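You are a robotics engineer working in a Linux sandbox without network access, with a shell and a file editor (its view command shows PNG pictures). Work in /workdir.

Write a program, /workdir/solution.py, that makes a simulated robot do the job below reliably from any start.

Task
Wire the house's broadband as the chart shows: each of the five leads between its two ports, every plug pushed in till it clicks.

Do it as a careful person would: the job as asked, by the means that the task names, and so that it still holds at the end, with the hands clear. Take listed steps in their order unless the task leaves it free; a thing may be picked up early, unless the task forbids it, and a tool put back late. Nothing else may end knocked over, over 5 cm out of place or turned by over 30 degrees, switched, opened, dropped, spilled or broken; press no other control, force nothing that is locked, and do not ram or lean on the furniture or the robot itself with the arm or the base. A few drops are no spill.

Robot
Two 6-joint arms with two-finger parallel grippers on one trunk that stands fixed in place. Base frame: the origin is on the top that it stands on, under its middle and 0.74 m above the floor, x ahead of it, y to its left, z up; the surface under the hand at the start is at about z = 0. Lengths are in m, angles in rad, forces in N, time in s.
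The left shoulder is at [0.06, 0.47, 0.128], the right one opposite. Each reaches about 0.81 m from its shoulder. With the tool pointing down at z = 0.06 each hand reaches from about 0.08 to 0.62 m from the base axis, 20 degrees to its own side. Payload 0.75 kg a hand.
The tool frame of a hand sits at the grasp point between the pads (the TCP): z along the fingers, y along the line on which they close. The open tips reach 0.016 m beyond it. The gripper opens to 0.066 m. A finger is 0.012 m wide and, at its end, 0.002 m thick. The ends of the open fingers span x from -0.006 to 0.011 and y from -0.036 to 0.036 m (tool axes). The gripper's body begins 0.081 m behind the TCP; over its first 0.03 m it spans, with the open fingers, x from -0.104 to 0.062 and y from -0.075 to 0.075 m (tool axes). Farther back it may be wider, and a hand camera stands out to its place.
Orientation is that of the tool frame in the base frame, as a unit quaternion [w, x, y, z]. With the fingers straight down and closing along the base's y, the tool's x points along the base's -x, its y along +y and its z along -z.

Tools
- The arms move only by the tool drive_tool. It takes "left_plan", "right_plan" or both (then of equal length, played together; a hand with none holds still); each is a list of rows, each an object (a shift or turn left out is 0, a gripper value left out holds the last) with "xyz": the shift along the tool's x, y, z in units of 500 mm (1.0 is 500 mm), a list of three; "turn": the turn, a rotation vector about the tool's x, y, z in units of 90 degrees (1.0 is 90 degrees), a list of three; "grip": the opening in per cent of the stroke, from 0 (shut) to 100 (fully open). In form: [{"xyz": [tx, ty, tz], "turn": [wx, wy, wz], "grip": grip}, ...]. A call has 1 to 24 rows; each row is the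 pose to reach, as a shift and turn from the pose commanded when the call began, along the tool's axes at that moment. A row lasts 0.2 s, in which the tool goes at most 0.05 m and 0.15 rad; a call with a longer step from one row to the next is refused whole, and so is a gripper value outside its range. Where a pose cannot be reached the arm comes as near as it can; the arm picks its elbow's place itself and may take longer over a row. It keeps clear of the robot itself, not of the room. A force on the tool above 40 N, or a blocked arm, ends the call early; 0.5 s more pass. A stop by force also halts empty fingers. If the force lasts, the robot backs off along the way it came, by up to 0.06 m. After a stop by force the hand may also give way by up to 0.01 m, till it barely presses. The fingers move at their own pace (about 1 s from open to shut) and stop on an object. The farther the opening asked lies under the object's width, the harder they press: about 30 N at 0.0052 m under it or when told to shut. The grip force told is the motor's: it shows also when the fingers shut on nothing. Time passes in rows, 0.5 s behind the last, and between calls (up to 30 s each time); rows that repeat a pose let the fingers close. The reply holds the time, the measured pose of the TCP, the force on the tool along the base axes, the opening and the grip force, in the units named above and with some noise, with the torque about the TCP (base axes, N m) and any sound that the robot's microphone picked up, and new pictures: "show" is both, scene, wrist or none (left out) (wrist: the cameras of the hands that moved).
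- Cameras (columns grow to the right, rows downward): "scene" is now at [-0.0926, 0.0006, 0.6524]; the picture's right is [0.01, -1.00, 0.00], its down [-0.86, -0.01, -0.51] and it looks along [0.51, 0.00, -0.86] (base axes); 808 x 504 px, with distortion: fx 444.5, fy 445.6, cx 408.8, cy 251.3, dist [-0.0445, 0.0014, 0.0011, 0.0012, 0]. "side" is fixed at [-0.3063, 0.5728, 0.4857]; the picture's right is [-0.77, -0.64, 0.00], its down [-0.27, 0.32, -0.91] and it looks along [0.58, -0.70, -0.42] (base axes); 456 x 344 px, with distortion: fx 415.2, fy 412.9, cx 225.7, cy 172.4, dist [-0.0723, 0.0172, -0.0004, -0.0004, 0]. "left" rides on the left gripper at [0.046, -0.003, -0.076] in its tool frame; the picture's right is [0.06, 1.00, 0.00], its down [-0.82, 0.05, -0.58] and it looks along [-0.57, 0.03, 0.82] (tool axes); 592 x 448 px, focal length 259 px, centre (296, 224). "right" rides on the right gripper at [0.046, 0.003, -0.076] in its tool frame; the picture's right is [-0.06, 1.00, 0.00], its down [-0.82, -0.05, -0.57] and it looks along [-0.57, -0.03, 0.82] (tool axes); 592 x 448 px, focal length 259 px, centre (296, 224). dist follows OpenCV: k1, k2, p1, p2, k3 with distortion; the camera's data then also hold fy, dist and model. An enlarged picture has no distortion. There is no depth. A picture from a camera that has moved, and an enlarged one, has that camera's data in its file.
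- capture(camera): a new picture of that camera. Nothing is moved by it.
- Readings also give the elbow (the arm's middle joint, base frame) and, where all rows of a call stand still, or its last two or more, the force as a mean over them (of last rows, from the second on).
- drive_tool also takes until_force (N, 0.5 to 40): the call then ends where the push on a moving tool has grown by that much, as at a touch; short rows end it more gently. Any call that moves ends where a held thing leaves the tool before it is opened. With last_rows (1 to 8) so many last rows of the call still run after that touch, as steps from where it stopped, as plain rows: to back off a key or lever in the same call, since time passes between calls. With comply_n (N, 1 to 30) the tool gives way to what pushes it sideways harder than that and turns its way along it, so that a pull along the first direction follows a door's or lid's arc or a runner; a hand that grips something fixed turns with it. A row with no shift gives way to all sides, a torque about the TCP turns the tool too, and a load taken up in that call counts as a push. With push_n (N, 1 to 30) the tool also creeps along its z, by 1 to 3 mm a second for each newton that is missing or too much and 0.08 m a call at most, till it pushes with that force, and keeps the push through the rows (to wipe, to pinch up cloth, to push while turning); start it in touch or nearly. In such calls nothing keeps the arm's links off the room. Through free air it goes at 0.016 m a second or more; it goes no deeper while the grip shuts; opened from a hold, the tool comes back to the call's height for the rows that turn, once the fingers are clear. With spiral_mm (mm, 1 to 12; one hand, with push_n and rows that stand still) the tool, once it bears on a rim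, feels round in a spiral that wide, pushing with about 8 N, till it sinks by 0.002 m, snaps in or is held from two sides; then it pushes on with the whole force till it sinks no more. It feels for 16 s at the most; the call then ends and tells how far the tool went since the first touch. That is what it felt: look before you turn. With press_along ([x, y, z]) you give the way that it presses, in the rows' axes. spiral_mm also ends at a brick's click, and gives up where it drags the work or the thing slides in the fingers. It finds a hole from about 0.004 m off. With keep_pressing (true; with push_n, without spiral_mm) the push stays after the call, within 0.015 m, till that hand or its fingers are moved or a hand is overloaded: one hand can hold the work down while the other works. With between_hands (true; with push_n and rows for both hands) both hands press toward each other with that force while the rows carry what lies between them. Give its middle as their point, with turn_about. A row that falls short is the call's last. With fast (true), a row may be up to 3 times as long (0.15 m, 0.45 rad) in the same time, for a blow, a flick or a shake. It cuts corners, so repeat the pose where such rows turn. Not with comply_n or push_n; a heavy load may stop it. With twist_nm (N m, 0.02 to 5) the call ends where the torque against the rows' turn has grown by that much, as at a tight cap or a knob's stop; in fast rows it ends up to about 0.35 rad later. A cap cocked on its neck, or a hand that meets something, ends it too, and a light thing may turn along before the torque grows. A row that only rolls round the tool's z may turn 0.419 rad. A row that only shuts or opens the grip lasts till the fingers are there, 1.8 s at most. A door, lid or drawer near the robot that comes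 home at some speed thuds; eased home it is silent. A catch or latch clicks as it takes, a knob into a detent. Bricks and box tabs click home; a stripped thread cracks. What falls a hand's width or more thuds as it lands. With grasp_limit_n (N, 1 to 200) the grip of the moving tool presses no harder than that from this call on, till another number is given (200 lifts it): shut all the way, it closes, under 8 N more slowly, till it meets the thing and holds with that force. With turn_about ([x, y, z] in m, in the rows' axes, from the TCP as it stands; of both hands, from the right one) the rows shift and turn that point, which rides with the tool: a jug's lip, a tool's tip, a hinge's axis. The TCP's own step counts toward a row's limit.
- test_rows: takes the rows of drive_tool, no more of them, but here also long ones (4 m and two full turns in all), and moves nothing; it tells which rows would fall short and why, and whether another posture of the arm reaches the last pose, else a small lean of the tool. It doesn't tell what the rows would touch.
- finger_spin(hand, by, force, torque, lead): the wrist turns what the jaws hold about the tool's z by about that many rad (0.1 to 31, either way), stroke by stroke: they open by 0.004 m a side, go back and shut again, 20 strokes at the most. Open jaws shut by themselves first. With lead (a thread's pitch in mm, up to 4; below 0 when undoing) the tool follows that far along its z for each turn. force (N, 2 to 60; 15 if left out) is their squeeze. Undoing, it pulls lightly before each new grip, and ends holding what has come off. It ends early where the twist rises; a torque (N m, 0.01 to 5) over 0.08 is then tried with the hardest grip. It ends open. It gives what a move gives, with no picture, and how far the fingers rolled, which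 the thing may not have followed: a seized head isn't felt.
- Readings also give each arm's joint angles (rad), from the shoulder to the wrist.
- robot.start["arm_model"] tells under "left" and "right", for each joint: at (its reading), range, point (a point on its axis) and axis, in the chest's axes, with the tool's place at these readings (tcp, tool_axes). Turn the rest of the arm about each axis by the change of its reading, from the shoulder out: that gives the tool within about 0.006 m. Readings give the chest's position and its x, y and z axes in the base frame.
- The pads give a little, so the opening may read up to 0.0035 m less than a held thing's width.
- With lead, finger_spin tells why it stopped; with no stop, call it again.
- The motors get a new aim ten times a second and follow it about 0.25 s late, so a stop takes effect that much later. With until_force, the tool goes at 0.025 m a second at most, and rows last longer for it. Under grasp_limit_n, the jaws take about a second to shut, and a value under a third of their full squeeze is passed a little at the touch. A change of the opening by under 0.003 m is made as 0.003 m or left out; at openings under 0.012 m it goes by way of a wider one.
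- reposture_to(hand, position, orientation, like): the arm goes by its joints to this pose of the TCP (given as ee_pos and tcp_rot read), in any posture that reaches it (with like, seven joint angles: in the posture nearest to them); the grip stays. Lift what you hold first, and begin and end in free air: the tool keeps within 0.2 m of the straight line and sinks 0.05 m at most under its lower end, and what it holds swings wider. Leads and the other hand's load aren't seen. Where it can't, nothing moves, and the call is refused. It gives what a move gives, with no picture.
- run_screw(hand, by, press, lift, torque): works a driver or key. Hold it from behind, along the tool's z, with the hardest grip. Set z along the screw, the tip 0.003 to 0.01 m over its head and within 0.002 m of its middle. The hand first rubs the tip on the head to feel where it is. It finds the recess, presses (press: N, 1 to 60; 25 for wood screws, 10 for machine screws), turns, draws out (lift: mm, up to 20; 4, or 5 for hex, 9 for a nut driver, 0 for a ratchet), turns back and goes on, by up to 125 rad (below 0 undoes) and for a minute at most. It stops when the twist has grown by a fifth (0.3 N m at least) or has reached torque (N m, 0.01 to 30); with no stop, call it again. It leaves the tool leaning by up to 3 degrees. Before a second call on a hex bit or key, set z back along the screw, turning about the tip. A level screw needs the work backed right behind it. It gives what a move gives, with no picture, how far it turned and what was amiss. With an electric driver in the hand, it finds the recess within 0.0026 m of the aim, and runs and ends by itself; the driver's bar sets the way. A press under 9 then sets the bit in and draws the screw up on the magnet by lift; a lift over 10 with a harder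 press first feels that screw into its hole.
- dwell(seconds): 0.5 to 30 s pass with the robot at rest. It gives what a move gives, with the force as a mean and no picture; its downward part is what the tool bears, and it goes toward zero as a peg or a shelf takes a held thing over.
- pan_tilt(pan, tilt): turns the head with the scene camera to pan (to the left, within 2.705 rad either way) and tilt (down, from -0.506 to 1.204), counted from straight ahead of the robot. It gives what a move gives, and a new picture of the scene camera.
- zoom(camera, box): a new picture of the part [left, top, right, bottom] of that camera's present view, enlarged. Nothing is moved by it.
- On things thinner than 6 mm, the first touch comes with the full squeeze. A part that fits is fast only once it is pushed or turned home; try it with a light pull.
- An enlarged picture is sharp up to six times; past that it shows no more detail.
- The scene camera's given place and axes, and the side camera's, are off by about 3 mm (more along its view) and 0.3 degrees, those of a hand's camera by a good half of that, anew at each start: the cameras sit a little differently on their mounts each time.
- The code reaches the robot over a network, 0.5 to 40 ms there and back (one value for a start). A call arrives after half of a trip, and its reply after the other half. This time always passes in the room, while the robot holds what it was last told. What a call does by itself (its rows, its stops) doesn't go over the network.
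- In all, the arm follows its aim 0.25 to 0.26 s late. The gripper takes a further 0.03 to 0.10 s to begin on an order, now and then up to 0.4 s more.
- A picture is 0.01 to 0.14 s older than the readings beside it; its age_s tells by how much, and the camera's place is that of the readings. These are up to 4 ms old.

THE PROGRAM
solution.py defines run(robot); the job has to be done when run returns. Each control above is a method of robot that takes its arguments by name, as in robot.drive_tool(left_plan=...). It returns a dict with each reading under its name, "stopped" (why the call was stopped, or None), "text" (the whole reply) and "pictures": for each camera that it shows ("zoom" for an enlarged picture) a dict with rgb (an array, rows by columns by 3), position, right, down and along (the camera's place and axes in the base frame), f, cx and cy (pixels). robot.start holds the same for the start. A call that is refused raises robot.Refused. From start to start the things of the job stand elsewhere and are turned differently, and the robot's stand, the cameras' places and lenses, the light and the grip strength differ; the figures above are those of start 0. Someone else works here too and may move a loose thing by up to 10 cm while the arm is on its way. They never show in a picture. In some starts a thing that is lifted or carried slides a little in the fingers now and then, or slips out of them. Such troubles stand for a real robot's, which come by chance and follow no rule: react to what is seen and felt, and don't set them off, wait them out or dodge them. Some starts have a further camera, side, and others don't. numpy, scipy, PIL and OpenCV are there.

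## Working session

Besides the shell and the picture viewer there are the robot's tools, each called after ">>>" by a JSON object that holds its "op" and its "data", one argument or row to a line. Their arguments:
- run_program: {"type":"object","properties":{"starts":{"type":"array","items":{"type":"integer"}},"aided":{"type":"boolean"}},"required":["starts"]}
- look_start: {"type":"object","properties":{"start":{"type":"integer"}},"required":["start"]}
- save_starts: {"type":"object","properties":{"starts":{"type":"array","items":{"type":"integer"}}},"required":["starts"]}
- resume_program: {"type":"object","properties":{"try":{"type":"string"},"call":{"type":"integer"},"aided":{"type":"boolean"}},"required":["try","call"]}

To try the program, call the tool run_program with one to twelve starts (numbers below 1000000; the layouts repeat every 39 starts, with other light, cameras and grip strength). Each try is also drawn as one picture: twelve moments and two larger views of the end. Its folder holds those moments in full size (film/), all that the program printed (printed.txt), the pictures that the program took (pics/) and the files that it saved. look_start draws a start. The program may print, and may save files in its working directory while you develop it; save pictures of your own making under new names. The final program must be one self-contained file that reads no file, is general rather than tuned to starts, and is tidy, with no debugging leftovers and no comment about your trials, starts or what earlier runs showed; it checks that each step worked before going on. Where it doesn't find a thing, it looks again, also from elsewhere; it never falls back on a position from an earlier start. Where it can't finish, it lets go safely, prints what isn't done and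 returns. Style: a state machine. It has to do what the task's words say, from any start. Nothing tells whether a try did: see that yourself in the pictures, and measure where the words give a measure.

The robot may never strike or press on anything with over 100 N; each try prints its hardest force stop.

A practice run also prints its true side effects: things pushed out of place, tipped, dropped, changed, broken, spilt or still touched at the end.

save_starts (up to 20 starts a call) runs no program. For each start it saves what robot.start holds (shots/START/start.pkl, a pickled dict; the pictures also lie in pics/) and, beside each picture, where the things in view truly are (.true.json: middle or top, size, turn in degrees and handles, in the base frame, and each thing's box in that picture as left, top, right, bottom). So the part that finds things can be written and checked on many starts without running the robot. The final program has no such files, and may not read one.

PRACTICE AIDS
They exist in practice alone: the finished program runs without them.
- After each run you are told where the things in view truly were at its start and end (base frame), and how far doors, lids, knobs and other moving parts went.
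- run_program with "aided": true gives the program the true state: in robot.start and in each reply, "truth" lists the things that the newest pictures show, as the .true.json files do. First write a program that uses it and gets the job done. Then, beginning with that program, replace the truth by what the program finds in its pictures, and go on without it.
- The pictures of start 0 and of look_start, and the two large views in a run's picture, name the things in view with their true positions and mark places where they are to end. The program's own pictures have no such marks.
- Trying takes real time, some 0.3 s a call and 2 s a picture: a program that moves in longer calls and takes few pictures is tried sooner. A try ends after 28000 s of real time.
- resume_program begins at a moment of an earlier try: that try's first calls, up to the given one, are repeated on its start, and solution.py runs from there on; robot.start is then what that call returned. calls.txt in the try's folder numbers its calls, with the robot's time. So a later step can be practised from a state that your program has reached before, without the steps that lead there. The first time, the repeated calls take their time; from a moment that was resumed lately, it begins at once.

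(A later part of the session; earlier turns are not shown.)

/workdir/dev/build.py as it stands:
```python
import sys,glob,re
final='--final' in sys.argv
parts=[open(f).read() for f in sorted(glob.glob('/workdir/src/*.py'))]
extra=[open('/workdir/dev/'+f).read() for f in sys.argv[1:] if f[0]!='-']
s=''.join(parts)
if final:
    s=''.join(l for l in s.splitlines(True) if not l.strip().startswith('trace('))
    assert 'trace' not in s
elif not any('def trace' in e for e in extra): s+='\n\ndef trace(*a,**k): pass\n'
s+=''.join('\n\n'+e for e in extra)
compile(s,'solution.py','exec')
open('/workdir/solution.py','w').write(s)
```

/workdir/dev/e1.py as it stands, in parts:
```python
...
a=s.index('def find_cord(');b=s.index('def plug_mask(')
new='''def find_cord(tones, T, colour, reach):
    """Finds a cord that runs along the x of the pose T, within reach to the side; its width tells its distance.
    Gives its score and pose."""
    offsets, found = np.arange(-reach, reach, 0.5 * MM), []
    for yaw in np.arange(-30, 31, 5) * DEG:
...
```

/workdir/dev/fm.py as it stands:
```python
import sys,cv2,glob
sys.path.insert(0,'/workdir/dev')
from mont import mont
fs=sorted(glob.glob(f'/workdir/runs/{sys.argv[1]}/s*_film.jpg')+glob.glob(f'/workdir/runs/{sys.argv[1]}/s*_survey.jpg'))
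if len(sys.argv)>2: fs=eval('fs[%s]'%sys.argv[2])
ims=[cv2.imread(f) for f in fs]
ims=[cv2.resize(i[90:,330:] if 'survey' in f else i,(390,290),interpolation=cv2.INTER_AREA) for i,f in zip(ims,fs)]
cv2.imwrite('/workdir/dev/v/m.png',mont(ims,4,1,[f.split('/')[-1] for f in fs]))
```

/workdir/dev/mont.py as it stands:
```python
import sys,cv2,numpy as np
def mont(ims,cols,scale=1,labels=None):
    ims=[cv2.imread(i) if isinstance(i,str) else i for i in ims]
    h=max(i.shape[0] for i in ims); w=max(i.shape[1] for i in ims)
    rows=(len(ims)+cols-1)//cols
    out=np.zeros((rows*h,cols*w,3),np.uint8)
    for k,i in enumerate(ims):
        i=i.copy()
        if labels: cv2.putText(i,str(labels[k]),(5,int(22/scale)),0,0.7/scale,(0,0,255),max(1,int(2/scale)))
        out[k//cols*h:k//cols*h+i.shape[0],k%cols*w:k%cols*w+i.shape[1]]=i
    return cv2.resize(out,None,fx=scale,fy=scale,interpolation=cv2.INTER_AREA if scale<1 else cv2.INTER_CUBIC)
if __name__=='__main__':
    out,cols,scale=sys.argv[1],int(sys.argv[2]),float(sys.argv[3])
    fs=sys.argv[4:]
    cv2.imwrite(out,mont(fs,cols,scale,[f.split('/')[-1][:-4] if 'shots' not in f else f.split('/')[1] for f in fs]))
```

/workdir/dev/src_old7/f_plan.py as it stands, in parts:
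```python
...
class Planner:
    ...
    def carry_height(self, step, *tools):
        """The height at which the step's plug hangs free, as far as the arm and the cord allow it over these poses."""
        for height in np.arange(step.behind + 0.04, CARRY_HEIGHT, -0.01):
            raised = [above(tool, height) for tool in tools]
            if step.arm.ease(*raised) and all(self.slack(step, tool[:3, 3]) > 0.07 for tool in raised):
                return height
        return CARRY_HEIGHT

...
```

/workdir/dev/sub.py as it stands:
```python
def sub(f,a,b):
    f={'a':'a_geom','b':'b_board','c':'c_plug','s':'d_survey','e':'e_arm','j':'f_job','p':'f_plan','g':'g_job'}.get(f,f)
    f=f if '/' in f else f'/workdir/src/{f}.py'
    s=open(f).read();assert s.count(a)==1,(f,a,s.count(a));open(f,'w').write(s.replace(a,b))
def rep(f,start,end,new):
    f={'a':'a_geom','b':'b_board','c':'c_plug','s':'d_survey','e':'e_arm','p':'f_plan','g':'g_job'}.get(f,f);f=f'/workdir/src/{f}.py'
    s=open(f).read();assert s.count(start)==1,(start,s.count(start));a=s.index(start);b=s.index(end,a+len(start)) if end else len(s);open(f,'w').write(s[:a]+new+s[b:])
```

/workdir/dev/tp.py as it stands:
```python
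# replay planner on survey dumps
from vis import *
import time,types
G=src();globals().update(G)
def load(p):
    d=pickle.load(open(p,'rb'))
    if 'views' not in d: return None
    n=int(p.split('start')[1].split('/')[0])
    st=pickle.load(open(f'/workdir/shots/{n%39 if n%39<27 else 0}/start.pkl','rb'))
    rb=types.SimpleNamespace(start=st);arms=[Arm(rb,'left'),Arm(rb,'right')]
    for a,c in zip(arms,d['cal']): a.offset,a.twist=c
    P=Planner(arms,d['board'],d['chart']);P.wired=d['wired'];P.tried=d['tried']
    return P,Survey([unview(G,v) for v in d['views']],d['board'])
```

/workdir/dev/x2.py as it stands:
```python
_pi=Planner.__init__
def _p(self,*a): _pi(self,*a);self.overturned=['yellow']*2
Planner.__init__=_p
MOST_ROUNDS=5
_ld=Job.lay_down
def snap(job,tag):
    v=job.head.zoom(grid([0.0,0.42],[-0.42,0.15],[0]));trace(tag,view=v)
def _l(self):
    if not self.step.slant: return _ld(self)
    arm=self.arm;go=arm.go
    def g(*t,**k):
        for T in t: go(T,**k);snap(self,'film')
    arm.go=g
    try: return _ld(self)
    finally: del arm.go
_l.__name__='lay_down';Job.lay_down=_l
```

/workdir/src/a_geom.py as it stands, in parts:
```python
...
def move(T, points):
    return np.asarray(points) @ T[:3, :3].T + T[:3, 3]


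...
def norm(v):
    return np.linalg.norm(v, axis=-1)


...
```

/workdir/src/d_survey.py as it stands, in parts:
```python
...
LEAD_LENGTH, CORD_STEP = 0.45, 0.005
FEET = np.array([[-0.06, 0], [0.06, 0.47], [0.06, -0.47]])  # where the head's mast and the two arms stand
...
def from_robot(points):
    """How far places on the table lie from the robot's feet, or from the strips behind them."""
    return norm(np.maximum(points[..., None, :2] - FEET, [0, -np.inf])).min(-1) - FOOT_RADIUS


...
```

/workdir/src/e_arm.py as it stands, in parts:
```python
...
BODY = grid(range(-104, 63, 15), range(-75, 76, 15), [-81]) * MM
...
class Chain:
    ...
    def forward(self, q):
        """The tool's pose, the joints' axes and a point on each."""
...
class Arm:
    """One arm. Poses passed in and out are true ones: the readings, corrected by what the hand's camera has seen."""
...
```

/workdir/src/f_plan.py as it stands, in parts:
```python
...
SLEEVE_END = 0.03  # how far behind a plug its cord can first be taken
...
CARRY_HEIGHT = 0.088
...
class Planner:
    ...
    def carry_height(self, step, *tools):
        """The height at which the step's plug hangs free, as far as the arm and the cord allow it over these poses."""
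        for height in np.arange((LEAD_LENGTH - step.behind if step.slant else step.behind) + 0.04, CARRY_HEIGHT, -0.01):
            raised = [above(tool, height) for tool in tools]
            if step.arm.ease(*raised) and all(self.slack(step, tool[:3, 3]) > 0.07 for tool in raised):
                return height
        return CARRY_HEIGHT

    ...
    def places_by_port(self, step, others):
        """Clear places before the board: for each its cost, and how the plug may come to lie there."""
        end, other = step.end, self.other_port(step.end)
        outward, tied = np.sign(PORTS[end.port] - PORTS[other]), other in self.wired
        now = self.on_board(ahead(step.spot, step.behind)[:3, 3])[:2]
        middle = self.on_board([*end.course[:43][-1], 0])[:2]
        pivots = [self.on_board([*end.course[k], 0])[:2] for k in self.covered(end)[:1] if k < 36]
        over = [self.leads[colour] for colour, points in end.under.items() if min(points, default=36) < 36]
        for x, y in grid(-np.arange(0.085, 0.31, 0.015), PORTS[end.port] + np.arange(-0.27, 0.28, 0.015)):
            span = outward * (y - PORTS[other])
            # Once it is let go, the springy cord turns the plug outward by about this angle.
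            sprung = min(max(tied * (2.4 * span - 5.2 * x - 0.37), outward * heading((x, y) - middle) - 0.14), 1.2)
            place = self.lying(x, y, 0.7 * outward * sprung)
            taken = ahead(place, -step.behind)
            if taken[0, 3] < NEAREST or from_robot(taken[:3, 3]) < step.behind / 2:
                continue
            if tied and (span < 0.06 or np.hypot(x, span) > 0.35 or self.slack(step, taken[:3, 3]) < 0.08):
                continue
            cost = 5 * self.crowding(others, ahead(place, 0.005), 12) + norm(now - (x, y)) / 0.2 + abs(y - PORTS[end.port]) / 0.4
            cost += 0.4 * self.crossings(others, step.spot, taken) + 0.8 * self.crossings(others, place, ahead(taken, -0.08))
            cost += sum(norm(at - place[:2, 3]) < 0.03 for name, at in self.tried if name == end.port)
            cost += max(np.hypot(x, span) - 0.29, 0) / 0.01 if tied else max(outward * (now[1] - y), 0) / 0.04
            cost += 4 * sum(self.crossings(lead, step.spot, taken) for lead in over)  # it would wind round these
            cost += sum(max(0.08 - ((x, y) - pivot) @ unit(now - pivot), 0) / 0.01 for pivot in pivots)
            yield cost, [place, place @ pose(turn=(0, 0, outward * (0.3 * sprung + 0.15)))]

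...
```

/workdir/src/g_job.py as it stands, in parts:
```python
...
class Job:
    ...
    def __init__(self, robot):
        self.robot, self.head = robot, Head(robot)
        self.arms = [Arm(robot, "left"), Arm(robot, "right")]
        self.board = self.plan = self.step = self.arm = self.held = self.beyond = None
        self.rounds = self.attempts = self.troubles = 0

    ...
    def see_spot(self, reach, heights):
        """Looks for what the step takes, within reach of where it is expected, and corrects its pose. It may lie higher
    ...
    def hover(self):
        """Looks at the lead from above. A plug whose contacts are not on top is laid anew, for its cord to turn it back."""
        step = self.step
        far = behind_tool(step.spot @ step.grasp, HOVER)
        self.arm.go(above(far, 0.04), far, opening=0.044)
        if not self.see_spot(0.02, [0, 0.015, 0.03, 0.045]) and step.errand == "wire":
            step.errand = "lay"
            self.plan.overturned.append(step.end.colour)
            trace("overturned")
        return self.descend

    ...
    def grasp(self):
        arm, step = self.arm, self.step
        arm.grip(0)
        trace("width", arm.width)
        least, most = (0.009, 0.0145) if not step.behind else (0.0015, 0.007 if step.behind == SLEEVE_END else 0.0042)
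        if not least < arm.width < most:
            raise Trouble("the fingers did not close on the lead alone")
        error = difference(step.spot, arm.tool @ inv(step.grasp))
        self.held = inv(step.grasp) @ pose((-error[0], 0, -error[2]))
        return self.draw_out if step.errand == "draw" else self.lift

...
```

>>> {"op": "resume_program", "data": {
  "try": "056_start61",
  "call": 848
}}

```text
start 61: the program ran to its end; ended at 1818 s after 129 calls; force stops 0; side effects: none; picture: runs/061_start61/film.png
truly, at the start (base frame, m): grey lead middle [0.19, 0.191, 0.003]; grey plug middle [0.312, 0.233, 0.006], turned -87.0 degrees; grey plug middle [0.315, 0.161, 0.006], turned -87.0 degrees; blue lead middle [0.177, -0.288, 0.006]; blue plug middle [0.289, -0.225, 0.006], turned -82.0 degrees; blue plug middle [0.302, -0.296, 0.006], turned -81.0 degrees; green lead middle [0.188, 0.001, 0.003]; green plug middle [0.306, 0.055, 0.006], turned -82.0 degrees; green plug middle [0.316, -0.017, 0.006], turned -82.0 degrees; yellow lead middle [0.099, -0.222, 0.004]; yellow plug middle [0.225, -0.245, 0.007], turned -118.0 degrees; yellow plug middle [0.195, -0.311, 0.006], turned -117.0 degrees; red lead middle [0.159, -0.157, 0.004]; red plug middle [0.272, -0.094, 0.006], turned -77.0 degrees; red plug middle [0.289, -0.163, 0.006], turned -76.0 degrees; wiring chart middle [0.591, -0.126, 0.173], turned -92.0 degrees
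truly, at the end (base frame, m): grey lead middle [0.254, 0.082, 0.028]; grey plug middle [0.374, 0.135, 0.054], turned -90.0 degrees; grey plug middle [0.374, 0.034, 0.054], turned -90.0 degrees; blue lead middle [0.257, -0.158, 0.027]; blue plug middle [0.374, -0.08, 0.054], turned -89.0 degrees; blue plug middle [0.373, -0.212, 0.054], turned -91.0 degrees; green lead middle [0.264, -0.133, 0.033]; green plug middle [0.374, -0.012, 0.054], turned -89.0 degrees; green plug middle [0.374, -0.254, 0.054], turned -91.0 degrees; yellow lead middle [0.233, -0.111, 0.048]; yellow plug middle [0.373, -0.114, 0.054], turned -90.0 degrees; yellow plug middle [0.216, -0.255, 0.009], turned -177.0 degrees; red lead middle [0.274, -0.188, 0.03]; red plug middle [0.374, -0.046, 0.054], turned -89.0 degrees; red plug middle [0.373, -0.337, 0.054], turned -92.0 degrees
grasp: the fingers did not close on the lead alone
grasp: the fingers did not close on the lead alone
grasp: the fingers did not close on the lead alone
survey: too many tries
Not done: the yellow lead is not in ROOM 3.
```

```bash
cd /workdir && python3 dev/fm.py 061_start61; grep -E "step|trouble|overturned| lay " runs/061_start61/log.txt | cut -c1-200
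```

```text
1614.2 step yellow ROOM 3 right layflip 0.175 
   1638.6 lay [ 0.04 -0.26  0.02] 0.309 
1665.8 step yellow LAN 4 right wire 0 
1715.3 step yellow ROOM 3 right wire 0 
   1722.8 overturned 
1739.1 trouble grasp the fingers did not close on the lead alone 
1750.3 step yellow ROOM 3 right wire 0 
   1757.7 overturned 
1772.5 trouble grasp the fingers did not close on the lead alone 
1783.7 step yellow ROOM 3 right wire 0 
   1791.5 overturned 
1806.3 trouble grasp the fingers did not close on the lead alone 
1817.5 trouble survey too many tries 
```

View /workdir/dev/v/m.png

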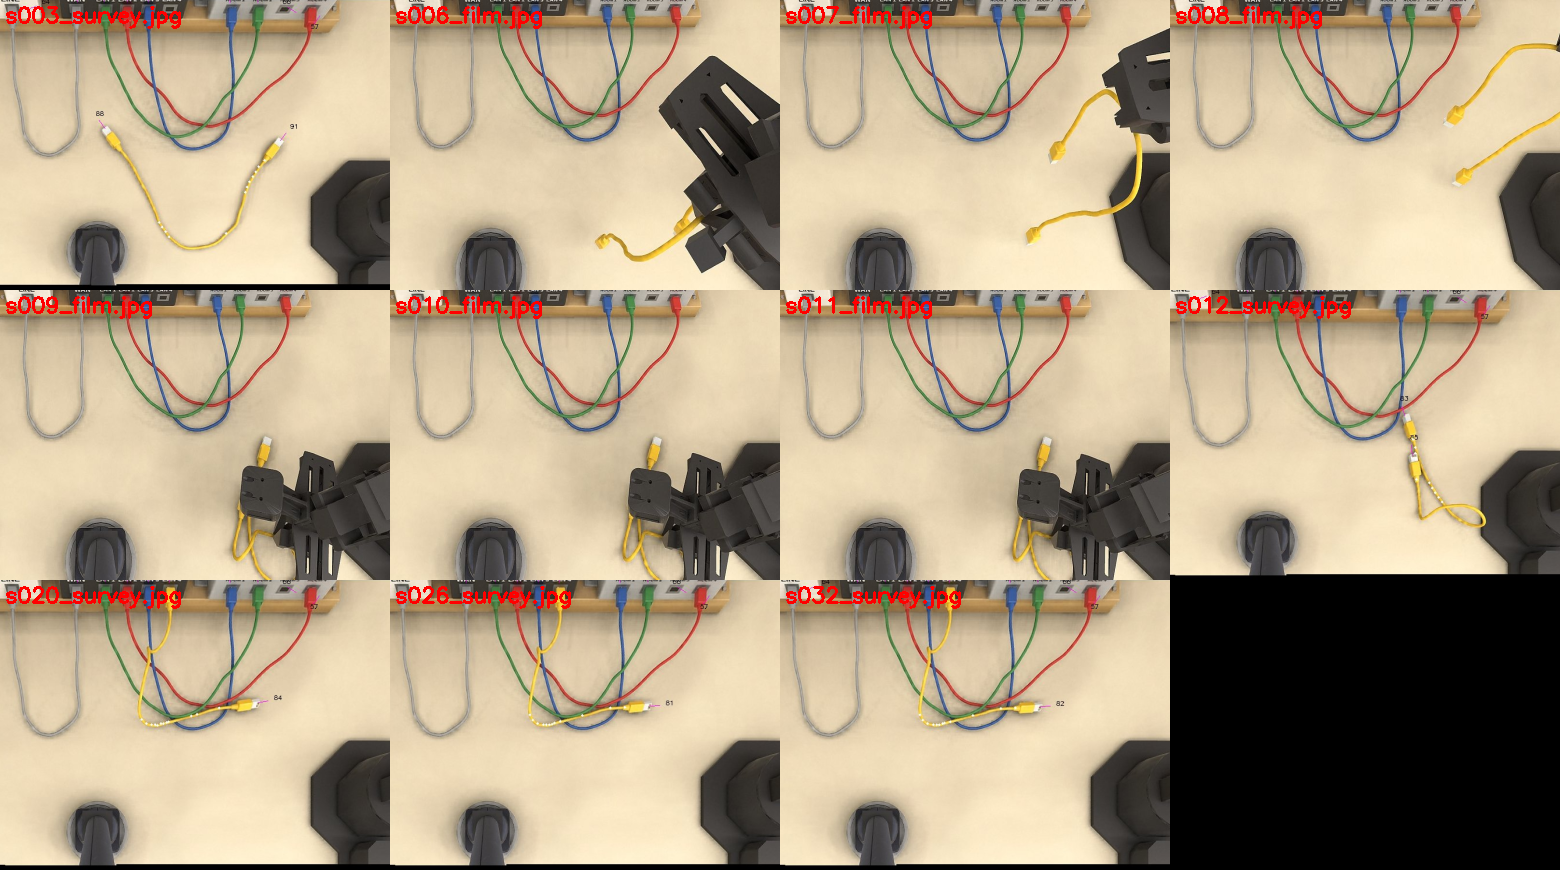

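```bash
cd /workdir && awk '$1>=1715' runs/061_start61/log.txt | grep -E " plug | width | down " | cut -c1-150; cat dev/hp.py; python3 dev/hp.py 061_start61 1722 1760; cat src/c_plug.py | sed -n 1,60p
```

```text
   1722.8 plug 0.828 False 0.621 [2.1 -8.7 0.7 -30.8 -4.4 3.8] s021
   1722.8 plug 0.782 False 0.7 [-6.5 -7.9 7.7 -28.6 -1.9 5.5] s022
   1722.8 plug 0.65 False 0.713 [-26.6 -8.9 24.4 -26.9 15.4 1.2] s023
   1722.8 plug 0.548 False 0.627 [-40.4 -5.4 38.1 -26.1 18.2 3.6] s024
   1732.4 plug 0.801 False 0.747 [-0.6 0.5 -0.1 -10.9 1.8 -7.1] s025
   1735.3 down [0.3 -0.5 -0.2 0.0 0.0 0.0] [-1.  -3.7  0.6] 
   1738.2 down [-1.0 -0.5 0.7 0.0 0.0 0.0] [ 0.  -0.3 -3.2] 
   1739.1 width 0.0173 
   1757.7 plug 0.852 False 0.676 [-1.3 -9.2 2.8 29.0 -1.2 0.7] s027
   1757.7 plug 0.877 False 0.707 [-8.8 -7.8 10.2 7.3 3.7 1.3] s028
   1757.7 plug 0.767 False 0.594 [-20.3 -6.8 22.4 -3.1 2.0 -0.8] s029
   1757.7 plug 0.617 False 0.615 [-38.7 -5.5 38.6 -3.3 0.3 -5.5] s030
   1767.6 plug 0.84 False 0.745 [2.6 1.6 -4.4 24.5 0.4 0.1] s031
   1769.8 down [0.4 -0.3 0.3 0.0 0.0 0.0] [-0.4  1.3  2. ] 
   1771.5 down [0.8 -0.3 0.7 0.0 0.0 0.0] [0.3 1.2 1.4] 
   1772.5 width 0.017 
   1791.5 plug 0.901 False 0.594 [-0.2 -10.2 2.5 28.4 -1.3 -0.2] s033
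   1791.5 plug 0.855 False 0.653 [-8.7 -8.7 10.7 7.6 3.9 0.6] s034
   1791.5 plug 0.74 False 0.612 [-21.6 -7.8 22.4 -3.7 -1.8 -0.3] s035
   1791.5 plug 0.586 False 0.622 [-36.8 -7.4 38.7 -0.2 -1.5 -6.4] s036
   1801.5 plug 0.811 False 0.755 [3.2 1.1 -3.8 -24.1 -2.3 -1.7] s037
   1803.6 down [0.2 -1.3 -0.2 0.0 0.0 0.0] [-0.1  0.8  2.2] 
   1805.3 down [0.2 0.0 -0.5 0.0 0.0 0.0] [-0.1  0.6  2.2] 
   1806.3 width 0.0173 
# hand pictures of a run between times: hp.py RUN_startS t0 t1 [...]
import sys,cv2,re,glob
sys.path.insert(0,'/workdir/dev')
from mont import mont
ims=[];labs=[];a=sys.argv[1:]
for run,t0,t1 in zip(a[::3],a[1::3],a[2::3]):
    for l in open(f'/workdir/runs/{run}/log.txt'):
        m=re.match(r'\s+([\d.]+) (plug|cord|held|sight) .* (s\d+)\s*$',l)
        if m and float(t0)<=float(m[1])<=float(t1):
            ims.append(cv2.imread(f'/workdir/runs/{run}/{m[3]}_{m[2]}.jpg'));labs.append(run.split('start')[1]+' '+' '.join(l.split()[:4]))
cv2.imwrite('/workdir/dev/v/m.png',mont(ims,4 if len(ims)>6 else 3,.6,labs))


# ------------------------------------------------------------------ the plugs
# A plug's frame: origin in the middle of the boot's front face, x to the tip, z on the contacts' side.

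NOSE = np.array([[-2, -5.9, -4], [13, 5.9, 4]]) * MM
BOOT = np.array([[-24, -7, -6], [0, 7, 6]]) * MM
TAIL = np.array([[-60, -3.5, -3.5], [-24, 3.5, 3.5]]) * MM
TIP = pose((NOSE[1, 0], 0, 0))
CONTACTS = np.array([10.25, 0, 4.05]) * MM
CONTACT_YS = (np.arange(8) - 3.5) * 1.03 * MM
LYING_HEIGHT, CORD_RADIUS = BOOT[1, 2], 2.1 * MM
GRASPED = np.array([-10, 0, 0]) * MM  # where the fingers take it
BOOT_SIDE, BOOT_FRONT, BOOT_BACK, NOSE_SIDE, NOSE_TIP, SLEEVE, CONTACT_SIDE, CONTACT_END = range(8)

# Hues as log(red / green) and log(blue / green), less those of the table top.
HUES = {"grey": (-0.06, 0.13), "blue": (-0.45, 0.62), "green": (-0.60, -0.39),
        "yellow": (0.13, -1.05), "red": (1.0, 0.03)}


def hue_of(tones):
    return tones[..., [0, 2]] - tones[..., 1:2]


def likeness(tones, colour):
    """From 0 to 1: how much these tones (logs less the table's) look like a lead's colour."""
    aim = np.array(HUES[colour], np.float32)
    size, hue = norm(aim), hue_of(tones)
    part = hue @ aim / size ** 2
    off = np.abs(hue @ (aim[::-1] * [1, -1]).astype(np.float32)) / size
    like = ((part - (0.5 if colour == "yellow" else 0.25)) / 0.3).clip(0, 1) * (2 - off / (0.05 + 0.13 * size)).clip(0, 1)
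    if colour == "grey":
        like *= (3.2 - part).clip(0, 1) * ((tones[..., 1] + 1.3) / 0.3).clip(0, 1)
    return like


def behind(eye, points, box):
    """Which points this box hides from the eye."""
    rays = eye - points + 1e-9
    a, b = (box[0] - points) / rays, (box[1] - points) / rays
    leave = np.maximum(a, b).min(1)
    return (leave > np.minimum(a, b).max(1)) & (leave > 0.002)


def outline_box(edges, eye, box, radius, tags):
    """Adds the outline of a box with rounded edges; tags are for its long, front and back edges."""
    middle, half = box.mean(0), (box[1] - box[0]) / 2 - radius
    for axis, signs in itertools.product(range(3), itertools.product((-1, 1), repeat=2)):
        corner, along = np.insert(signs, axis, 0), np.eye(3)[axis]
        place = middle + corner * half
        outward = unit(np.cross(along, eye - place))
        outward *= np.sign(outward @ corner)
        tag = tags[0] if axis == 0 else tags[1] if corner[0] > 0 else tags[2]
        if tag is not None and (outward * corner >= 0).all():
            place, span = place + radius * outward, 0.9 * half[axis] * along
            edges.line(place - span, place + span, outward, 14 if axis == 0 else 9, tag=tag)


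def plug_edges(T, contacts=False):
    """The edges that a plug shows to a camera when its pose to the camera is T."""
```

View /workdir/dev/v/m.png

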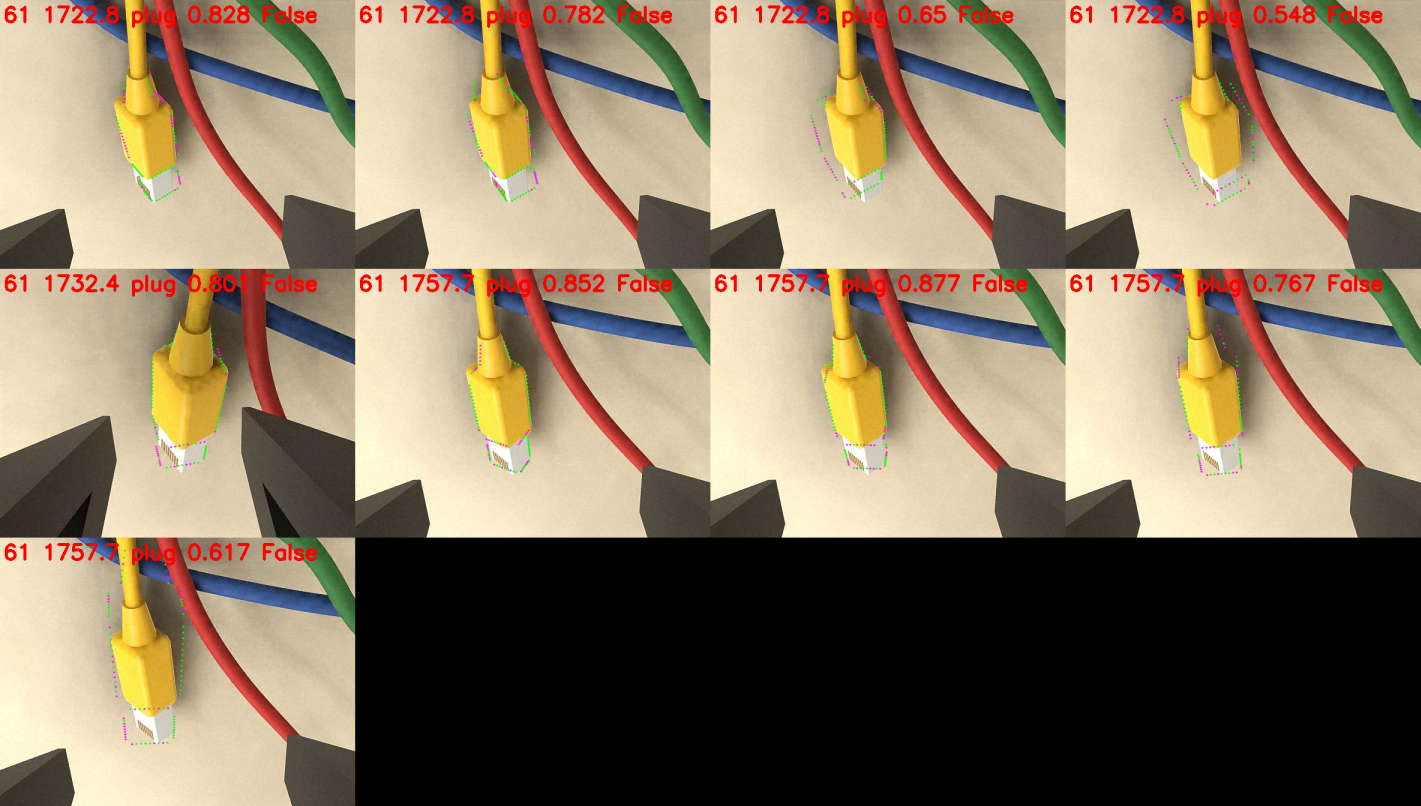

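```bash
cd /workdir/dev && python3 - <<'E'
from sub import *
sub('p','''        for height in np.arange((LEAD_LENGTH - step.behind if step.slant else step.behind) + 0.04, CARRY_HEIGHT, -0.01):''','''        for height in np.arange(step.behind + 0.04, CARRY_HEIGHT, -0.01):''')
sub('p','''from_robot(taken[:3, 3]) < step.behind / 2:''','''from_robot(taken[:3, 3]) < 0.6 * step.behind:''')
sub('g','''        if not self.see_spot(0.02, [0, 0.015, 0.03, 0.045]) and step.errand == "wire":
''','''        self.upright = self.see_spot(0.02, [0, 0.015, 0.03, 0.045])
        if not self.upright and step.errand == "wire":
''')
sub('g','''        least, most = (0.009, 0.0145) if not step.behind else (0.0015, 0.007 if step.behind == SLEEVE_END else 0.0042)
''','''        least, most = ((0.0015, 0.007 if step.behind == SLEEVE_END else 0.0042) if step.behind else
                       (0.009, 0.0145 if self.upright else 0.018))
''')
sub('g','''self.held = self.beyond = None''','''self.upright = self.held = self.beyond = None''')
sub('/workdir/dev/x2.py','MOST_ROUNDS=5','MOST_ROUNDS=7')
E
cd .. && python3 dev/build.py tr.py rs2.py brd.py x2.py
```

```text
(no output)
```

>>> {"op": "resume_program", "data": {
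  "try": "056_start61",
  "call": 848
}}

```text
start 61: the program ran to its end; ended at 1788 s after 127 calls; force stops 0; side effects: none; picture: runs/062_start61/film.png
truly, at the start (base frame, m): grey lead middle [0.19, 0.191, 0.003]; grey plug middle [0.312, 0.233, 0.006], turned -87.0 degrees; grey plug middle [0.315, 0.161, 0.006], turned -87.0 degrees; blue lead middle [0.177, -0.288, 0.006]; blue plug middle [0.289, -0.225, 0.006], turned -82.0 degrees; blue plug middle [0.302, -0.296, 0.006], turned -81.0 degrees; green lead middle [0.188, 0.001, 0.003]; green plug middle [0.306, 0.055, 0.006], turned -82.0 degrees; green plug middle [0.316, -0.017, 0.006], turned -82.0 degrees; yellow lead middle [0.099, -0.222, 0.004]; yellow plug middle [0.225, -0.245, 0.007], turned -118.0 degrees; yellow plug middle [0.195, -0.311, 0.006], turned -117.0 degrees; red lead middle [0.159, -0.157, 0.004]; red plug middle [0.272, -0.094, 0.006], turned -77.0 degrees; red plug middle [0.289, -0.163, 0.006], turned -76.0 degrees; wiring chart middle [0.591, -0.126, 0.173], turned -92.0 degrees
truly, at the end (base frame, m): grey lead middle [0.254, 0.082, 0.028]; grey plug middle [0.374, 0.135, 0.054], turned -90.0 degrees; grey plug middle [0.374, 0.034, 0.054], turned -90.0 degrees; blue lead middle [0.257, -0.158, 0.028]; blue plug middle [0.374, -0.08, 0.054], turned -89.0 degrees; blue plug middle [0.373, -0.212, 0.054], turned -91.0 degrees; green lead middle [0.264, -0.133, 0.034]; green plug middle [0.374, -0.012, 0.054], turned -89.0 degrees; green plug middle [0.374, -0.254, 0.054], turned -91.0 degrees; yellow lead middle [0.203, -0.326, 0.017]; yellow plug middle [0.217, -0.238, 0.006], turned -59.0 degrees; yellow plug middle [0.374, -0.296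, 0.054], turned -90.0 degrees; red lead middle [0.274, -0.189, 0.032]; red plug middle [0.374, -0.046, 0.054], turned -89.0 degrees; red plug middle [0.373, -0.337, 0.054], turned -92.0 degrees
hover: it found no way there; nothing moved
recover: it found no way there; nothing moved
withdraw: it found no way there; nothing moved
withdraw: it found no way there; nothing moved
withdraw: it found no way there; nothing moved
withdraw: it found no way there; nothing moved
withdraw: it found no way there; nothing moved
withdraw: it found no way there; nothing moved
Not done: the yellow lead is not in LAN 4.
```

```bash
cd /workdir && python3 dev/fm.py 062_start61; grep -E "step|trouble|overturned| lay " runs/062_start61/log.txt | cut -c1-200
```

```text
1614.2 step yellow ROOM 3 right layflip 0.175 
   1638.5 lay [ 0.03 -0.25  0.02] 0.209 
1664.0 step yellow ROOM 3 right wire 0 
1716.6 step yellow LAN 4 right lay 0.045 
   1738.4 lay [ 0.14 -0.28  0.01] 0.082 
1757.4 step yellow LAN 4 right lay 0.045 
   1776.0 lay [ 0.15 -0.28  0.02] 0.082 
1782.8 step yellow LAN 4 right wire 0 
1782.8 trouble hover it found no way there 
1782.8 trouble recover it found no way there 
1787.6 trouble withdraw it found no way there 
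1787.6 trouble withdraw it found no way there 
1787.6 trouble withdraw it found no way there 
1787.6 trouble withdraw it found no way there 
1787.6 trouble withdraw it found no way there 
1787.6 trouble withdraw it found no way there 
```

View /workdir/dev/v/m.png

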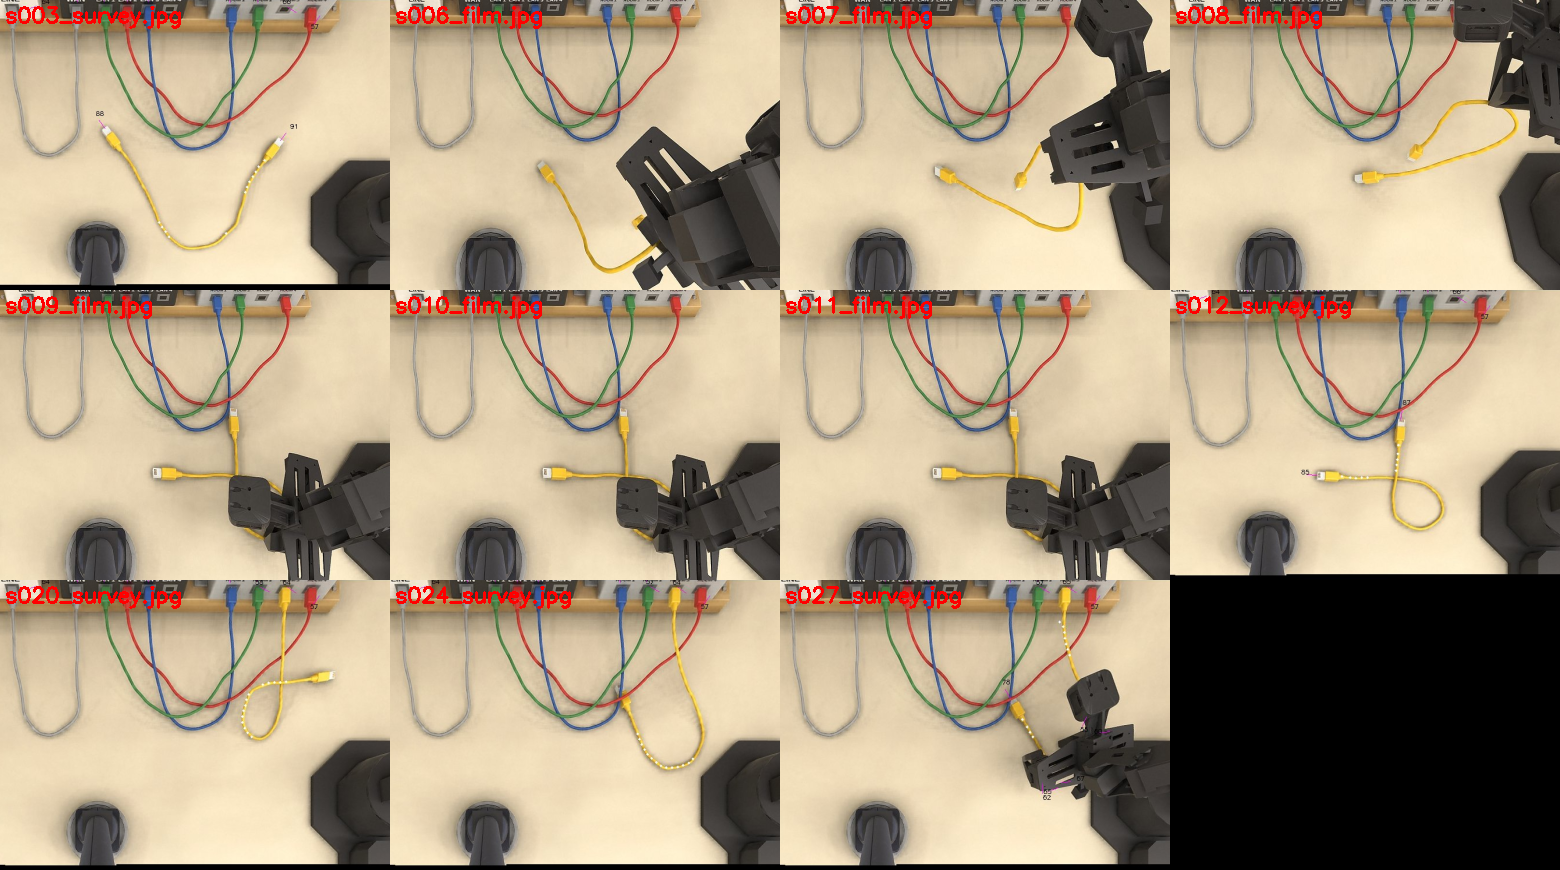

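```bash
cd /workdir && awk '$1>=1770' runs/062_start61/log.txt | cut -c1-330; grep -h " text " runs/0[45]*/log.txt | sed -E 's/^ +[0-9.]+ text //; s/[0-9.]+/N/g' | sort | uniq -c | sort -rn | cut -c1-260 | head -20
```

```text
      1770.2 go r moved [-13 27 2 -25 -27 19] err [-5 -2 1 3 -4 -4] lead [3 2 1 -8 1 7] tcp [0 -0 -0] q [ 1.53 -0.34  2.77 -0.79  0.64  1.8 ]
   1770.2 down [0.2 -0.3 -0.2 0.0 0.0 0.0] [0.  1.3 2.1] 
      1771.7 go r moved [-32 52 11 -70 -58 54] err [-4 -2 4 -1 -6 1] lead [1 2 -2 -4 3 1] tcp [-0 -1 -1] q [ 1.5  -0.29  2.78 -0.86  0.58  1.86]
   1771.7 down [-0.4 -1.0 -0.7 0.0 0.0 0.0] [-0.3  0.8  2.2] 
      1772.8 go r moved [-9 11 -3 -10 -13 5] err [0 -11 0 17 2 -16] lead [-3 10 -13 -22 -5 18] tcp [-1 -0 1] q [ 1.49 -0.28  2.77 -0.87  0.57  1.87]
   1772.8 down [-1.0 0.2 1.3 0.0 0.0 0.0] [-10.5 -12.9  18.5] 
      1774.0 go r moved [-2 0 -1 7 3 -17] err [-1 -1 -1 4 3 -11] lead [1 -5 -5 -6 -2 11] tcp [0 -0 0] q [ 1.49 -0.28  2.77 -0.86  0.57  1.85]
1774.0 state grasp 
   1774.9 width 0.0029 
1774.9 state lift 
   1776.0 text right hand out of reach, approached as far as the arm can: row 3 (row 3: the arm would meet the robot's body; short by 0.003 m and 0.0 rad) 
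      1776.0 go r moved [134 -69 21 75 93 37] err [-233 296 146 -249 -463 160] lead [233 -304 -161 249 467 -162] tcp [32 12 -77] q [ 1.62 -0.35  2.8  -0.79  0.66  1.89]
1776.0 state lay_down 
   1776.0 lay [ 0.15 -0.28  0.02] 0.082 
   1776.8 text right hand out of reach, approached as far as the arm can: row 1 (row 1: the arm would meet the robot's body; short by 0.043 m and 0.0 rad) 
      1776.8 go r moved [-0 -3 2 -1 0 5] err [297 152 -65 -211 271 891] lead [-294 -152 67 207 -275 -889] tcp [-12 -4 -7] q [ 1.62 -0.35  2.8  -0.79  0.66  1.89]
   1777.5 text right hand out of reach, approached as far as the arm can: row 1 (row 1: the arm would meet the robot's body; short by 0.003 m and 0.122 rad) 
      1779.5 go r moved [-38 -31 23 -4 -49 -132] err [259 101 -49 -178 244 720] lead [-261 -110 51 180 -249 -722] tcp [-10 -5 -4] q [ 1.58 -0.38  2.82 -0.79  0.61  1.76]
   1780.4 text right hand out of reach, approached as far as the arm can: row 2 (row 2: the arm would meet the robot's body; short by 0.005 m and 0.14 rad) 
      1780.4 go r moved [38 23 -11 9 49 114] err [298 108 -64 -140 311 802] lead [-300 -118 66 141 -315 -805] tcp [-12 -9 -2] q [ 1.62 -0.36  2.81 -0.79  0.66  1.88]
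1780.4 state let_go 
1781.3 state withdraw 
   1782.1 text right hand out of reach, approached as far as the arm can: row 1 (row 1: the arm would meet the robot's body; short by 0.003 m and 0.105 rad) 
      1782.1 go r moved [-1 -0 -1 2 -1 -3] err [678 248 488 -504 -357 1203] lead [-681 -249 -504 506 358 -1206] tcp [-110 0 -167] q [ 1.62 -0.36  2.81 -0.78  0.66  1.87]
   1782.8 text right hand out of reach, approached as far as the arm can: row 1 (row 1: the arm would meet the robot's body; short by 0.041 m and 0.0 rad) 
      1782.8 go r moved [6 -0 -1 -2 6 7] err [1559 227 677 -803 -956 1791] lead [-1561 -227 -693 800 959 -1794] tcp [-100 164 -197] q [ 1.63 -0.36  2.81 -0.79  0.67  1.89]
1782.8 state survey 
   1782.8 survey yell>LAN 4 wire0 1.7 | yell>LAN 4 lay30 2.7 | yell>LAN 4 lay0 3.2 | yell>LAN 4 lay45 6.9 | yell>LAN 4 lay55 7.1 | yell>LAN 4 lay65 7.4 | yell>LAN 4 lay105 9.2 | yell>LAN 4 lay95 10.3 | yell>LAN 4 lay75 13.3 | yell>LAN 4 lay65 13.8 | yell>LAN 4 lay85 14.1 | yell>LAN 4 lay55 16.3 s027
1782.8 step yellow LAN 4 right wire 0 
1782.8 state hover 
1782.8 trouble hover it found no way there 
1782.8 state recover 
1782.8 trouble recover it found no way there 
1782.8 state let_go 
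1787.6 state withdraw 
1787.6 trouble withdraw it found no way there 
1787.6 state withdraw 
1787.6 trouble withdraw it found no way there 
1787.6 state withdraw 
1787.6 trouble withdraw it found no way there 
1787.6 state withdraw 
1787.6 trouble withdraw it found no way there 
1787.6 state withdraw 
1787.6 trouble withdraw it found no way there 
1787.6 state withdraw 
1787.6 trouble withdraw it found no way there 
    493 heard: snap 
     31 right hand out of reach, approached as far as the arm can: row N (row N: the arm would meet the robot's body; short by N m and N rad) 
      6 heard: thud 
      1 right hand out of reach, approached as far as the arm can: row N (row N: the arm can't take that pose from this posture; short by N m and N rad) 
      1 heard: pop 
```

```bash
cd /workdir && grep -c "meet the robot" runs/0*/log.txt | grep -v ":0"; grep -E "thud|pop|posture" runs/0[456]*/log.txt | cut -c1-160; for f in $(grep -l "meet the robot" runs/0[3-6]*/log.txt); do echo $f; grep -m1 -B2 -A1 "meet the robot" $f | cut -c1-220; done
```

```text
runs/051_start22/log.txt:5
runs/052_start22/log.txt:6
runs/056_start61/log.txt:18
runs/058_start61/log.txt:2
runs/062_start61/log.txt:6
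runs/043_start8/log.txt:   397.7 text heard: thud 
runs/043_start8/log.txt:   437.0 text heard: thud 
runs/046_start15/log.txt:   818.9 text right hand out of reach, approached as far as the arm can: row 1 (row 1: the arm can't take that pose from this posture; 
runs/046_start7/log.txt:   1004.6 text heard: thud 
runs/050_start24/log.txt:   1160.0 text heard: thud 
runs/050_start26/log.txt:   797.7 text heard: pop 
runs/056_start61/log.txt:   716.3 text heard: thud 
runs/056_start61/log.txt:   759.3 text heard: thud 
runs/051_start22/log.txt
377.2 step yellow LAN 4 right drawhook 0.155 
377.2 state hover 
   385.2 text right hand out of reach, approached as far as the arm can: row 8 (row 8: the arm would meet the robot's body; short by 0.014 m and 0.052 rad) 
      385.2 go r moved [2089 -545 417 -266 5 1485] err [-674 -772 -21 301 543 -507] lead [674 772 23 -307 -545 509] tcp [141 -62 87] q [ 2.13 -1.14  2.56 -0.26  1.62  1.56]
runs/052_start22/log.txt
   375.9 width 0.0035 
375.9 state draw_out 
   378.9 text right hand out of reach, approached as far as the arm can: row 12 (row 12: the arm would meet the robot's body; short by 0.004 m and 0.017 rad) 
      378.9 go r moved [-296 -320 218 376 105 -870] err [692 229 -101 -215 -355 1050] lead [-694 -234 102 220 358 -1053] tcp [10 80 -2] q [ 0.87 -0.49  2.81  0.17  0.53 -0.38]
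runs/056_start61/log.txt
   1042.6 lay [ 0.11 -0.33  0.02] 0.082 
      1046.5 go r moved [-1 -56 335 -159 -344 -185] err [1 -15 5 1 6 2] lead [-1 14 -2 -6 -7 1] tcp [-0 -2 1] q [ 1.66 -0.29  2.67 -0.33  1.06  2.58]
   1047.6 text right hand out of reach, approached as far as the arm can: row 3 (row 3: the arm would meet the robot's body; short by 0.007 m and 0.0 rad) 
      1047.6 go r moved [-4 -2 4 -1 -1 -4] err [-1 -38 1 5 34 -10] lead [-1 38 2 -10 -35 13] tcp [1 -3 7] q [ 1.66 -0.29  2.67 -0.33  1.06  2.58]
runs/058_start61/log.txt
      1667.0 go r moved [223 -332 292 224 298 867] err [3 2 1 1 0 5] lead [-1 -12 0 1 4 -3] tcp [-1 -1 -1] q [ 1.82 -0.47  2.51 -0.17  1.41  2.81]
   1667.0 film s013
   1668.1 text right hand out of reach, approached as far as the arm can: row 3 (row 3: the arm would meet the robot's body; short by 0.014 m and 0.0 rad) 
      1668.1 go r moved [-4 48 48 -3 -94 18] err [1 -148 -89 18 237 -38] lead [-3 148 92 -22 -239 41] tcp [-0 -1 48] q [ 1.82 -0.43  2.56 -0.17  1.32  2.83]
runs/062_start61/log.txt
   1774.9 width 0.0029 
1774.9 state lift 
   1776.0 text right hand out of reach, approached as far as the arm can: row 3 (row 3: the arm would meet the robot's body; short by 0.003 m and 0.0 rad) 
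      1776.0 go r moved [134 -69 21 75 93 37] err [-233 296 146 -249 -463 160] lead [233 -304 -161 249 467 -162] tcp [32 12 -77] q [ 1.62 -0.35  2.8  -0.79  0.66  1.89]
```

```bash
cd /workdir/dev && cat > t2.py <<'E'
from tp import *
import re
st=pickle.load(open('/workdir/shots/0/start.pkl','rb'));rb=types.SimpleNamespace(start=st);A={'l':Arm(rb,'left'),'r':Arm(rb,'right')}
def seg(p,a,b):
    t=((p-a)@(b-a)/((b-a)@(b-a))).clip(0,1);return norm(p-a-t[...,None]*(b-a))
def feats(a,q):
    T,ax,pts=a.chain.forward(q);B=move(T,BODY);w=pts[4];c=pts[1]
    return [norm(w[:2]-c[:2]),w[2],norm(B[:,:2]-c[:2]).min(),norm(T[:2,3]-c[:2]),T[2,3],seg(B,c,pts[2]).min(),norm(w[:2]-FEET[0]),norm(B[:,:2]-FEET[0]).min(),q[2]]
ok=[];bad=[]
for f in glob.glob('/workdir/runs/0[4-9]*/log.txt'):
    flag=False
    for l in open(f):
        if 'meet the robot' in l: flag=True
        m=re.search(r' go (\w) .* q \[(.*)\]',l)
        if m:
            q=np.array(m[2].split(),float)
            if flag or q[2]>2.2: (bad if flag else ok).append(feats(A[m[1]],q))
            flag=False
np.set_printoptions(precision=3,suppress=True,linewidth=200)
print('wr wz bodyr tcpr tcpz body-upper wrist-mast body-mast q3');print(np.unique(np.array(bad).round(3),axis=0));ok=np.array(ok);print(len(ok));print(ok[np.argsort(ok[:,2])[:12]]);print(ok[np.argsort(ok[:,0])[:8]])
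print([(t,(ok[:,2]<t).sum()) for t in (.08,.09,.1,.11,.12,.13)],[(t,(ok[:,3]<t).sum()) for t in (.15,.16,.17,.18,.19,.2)],[(t,(ok[:,0]<t).sum()) for t in (.12,.13,.14,.15,.16)])
E
python3 t2.py
```

```text
wr wz bodyr tcpr tcpz body-upper wrist-mast body-mast q3
[[0.038 0.352 0.008 0.078 0.158 0.058 0.448 0.316 2.57 ]
 [0.049 0.352 0.002 0.085 0.16  0.068 0.439 0.331 2.56 ]
 [0.117 0.221 0.09  0.178 0.031 0.098 0.402 0.301 2.84 ]
 [0.119 0.223 0.096 0.179 0.033 0.103 0.423 0.296 2.83 ]
 [0.119 0.223 0.097 0.181 0.033 0.104 0.422 0.294 2.83 ]
 [0.12  0.222 0.099 0.183 0.032 0.106 0.41  0.291 2.83 ]
 [0.127 0.217 0.107 0.19  0.027 0.115 0.412 0.289 2.82 ]
 [0.131 0.216 0.105 0.19  0.026 0.113 0.423 0.291 2.81 ]
 [0.135 0.226 0.089 0.162 0.028 0.093 0.37  0.236 2.78 ]
 [0.136 0.235 0.065 0.177 0.044 0.07  0.407 0.27  2.76 ]
 [0.138 0.2   0.08  0.199 0.023 0.102 0.353 0.273 2.82 ]
 [0.14  0.234 0.066 0.178 0.044 0.071 0.405 0.27  2.75 ]
 [0.141 0.199 0.077 0.195 0.022 0.101 0.348 0.269 2.81 ]
 [0.141 0.199 0.077 0.195 0.023 0.101 0.347 0.269 2.81 ]
 [0.141 0.199 0.078 0.196 0.022 0.101 0.348 0.269 2.81 ]
 [0.144 0.199 0.081 0.199 0.023 0.104 0.345 0.266 2.8  ]
 [0.158 0.211 0.075 0.156 0.035 0.077 0.329 0.266 2.74 ]
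 [0.161 0.211 0.077 0.157 0.036 0.079 0.326 0.265 2.73 ]
 [0.161 0.211 0.077 0.158 0.036 0.08  0.326 0.263 2.73 ]
 [0.161 0.211 0.08  0.162 0.035 0.083 0.336 0.288 2.73 ]
 [0.161 0.211 0.08  0.162 0.035 0.083 0.337 0.29  2.73 ]
 [0.163 0.214 0.083 0.165 0.037 0.086 0.334 0.286 2.72 ]
 [0.167 0.212 0.09  0.174 0.036 0.093 0.331 0.279 2.71 ]
 [0.168 0.211 0.089 0.174 0.034 0.093 0.33  0.279 2.71 ]
 [0.171 0.211 0.084 0.162 0.035 0.085 0.325 0.282 2.7  ]
 [0.172 0.209 0.083 0.16  0.035 0.084 0.323 0.281 2.7  ]
 [0.174 0.211 0.086 0.164 0.035 0.087 0.322 0.28  2.69 ]
 [0.176 0.213 0.049 0.135 0.03  0.05  0.313 0.273 2.68 ]
 [0.178 0.215 0.051 0.138 0.031 0.052 0.31  0.27  2.67 ]
 [0.183 0.266 0.032 0.128 0.078 0.044 0.302 0.264 2.56 ]
 [0.185 0.265 0.033 0.128 0.077 0.044 0.3   0.264 2.56 ]
 [0.192 0.212 0.095 0.172 0.036 0.095 0.295 0.243 2.63 ]
 [0.193 0.211 0.095 0.171 0.035 0.095 0.294 0.244 2.63 ]
 [0.193 0.211 0.098 0.173 0.035 0.098 0.295 0.245 2.63 ]]
2086
[[0.051 0.352 0.002 0.084 0.16  0.068 0.437 0.33  2.56 ]
 [0.077 0.362 0.008 0.091 0.167 0.083 0.409 0.328 2.5  ]
 [0.077 0.362 0.008 0.091 0.167 0.084 0.409 0.328 2.5  ]
 [0.077 0.362 0.009 0.091 0.167 0.083 0.409 0.328 2.5  ]
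 [0.066 0.36  0.009 0.077 0.165 0.077 0.421 0.342 2.52 ]
 [0.067 0.415 0.009 0.074 0.22  0.118 0.422 0.339 2.32 ]
 [0.185 0.287 0.033 0.13  0.099 0.052 0.3   0.263 2.51 ]
 [0.186 0.263 0.035 0.131 0.075 0.045 0.299 0.262 2.56 ]
 [0.129 0.419 0.039 0.131 0.22  0.125 0.361 0.247 2.23 ]
 [0.178 0.215 0.051 0.138 0.031 0.052 0.31  0.27  2.67 ]
 [0.126 0.377 0.052 0.164 0.187 0.109 0.469 0.314 2.38 ]
 [0.127 0.285 0.053 0.165 0.095 0.058 0.426 0.289 2.66 ]]
[[0.051 0.352 0.002 0.084 0.16  0.068 0.437 0.33  2.56 ]
 [0.066 0.36  0.009 0.077 0.165 0.077 0.421 0.342 2.52 ]
 [0.067 0.415 0.009 0.074 0.22  0.118 0.422 0.339 2.32 ]
 [0.077 0.362 0.009 0.091 0.167 0.083 0.409 0.328 2.5  ]
 [0.077 0.362 0.008 0.091 0.167 0.084 0.409 0.328 2.5  ]
 [0.077 0.362 0.008 0.091 0.167 0.083 0.409 0.328 2.5  ]
 [0.098 0.28  0.075 0.158 0.09  0.078 0.432 0.3   2.73 ]
 [0.11  0.268 0.082 0.168 0.078 0.083 0.44  0.304 2.74 ]]
[(0.08, np.int64(40)), (0.09, np.int64(63)), (0.1, np.int64(102)), (0.11, np.int64(126)), (0.12, np.int64(180)), (0.13, np.int64(250))] [(0.15, np.int64(11)), (0.16, np.int64(17)), (0.17, np.int64(44)), (0.18, np.int64(66)), (0.19, np.int64(89)), (0.2, np.int64(125))] [(0.12, np.int64(15)), (0.13, np.int64(25)), (0.14, np.int64(49)), (0.15, np.int64(63)), (0.16, np.int64(91))]
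```

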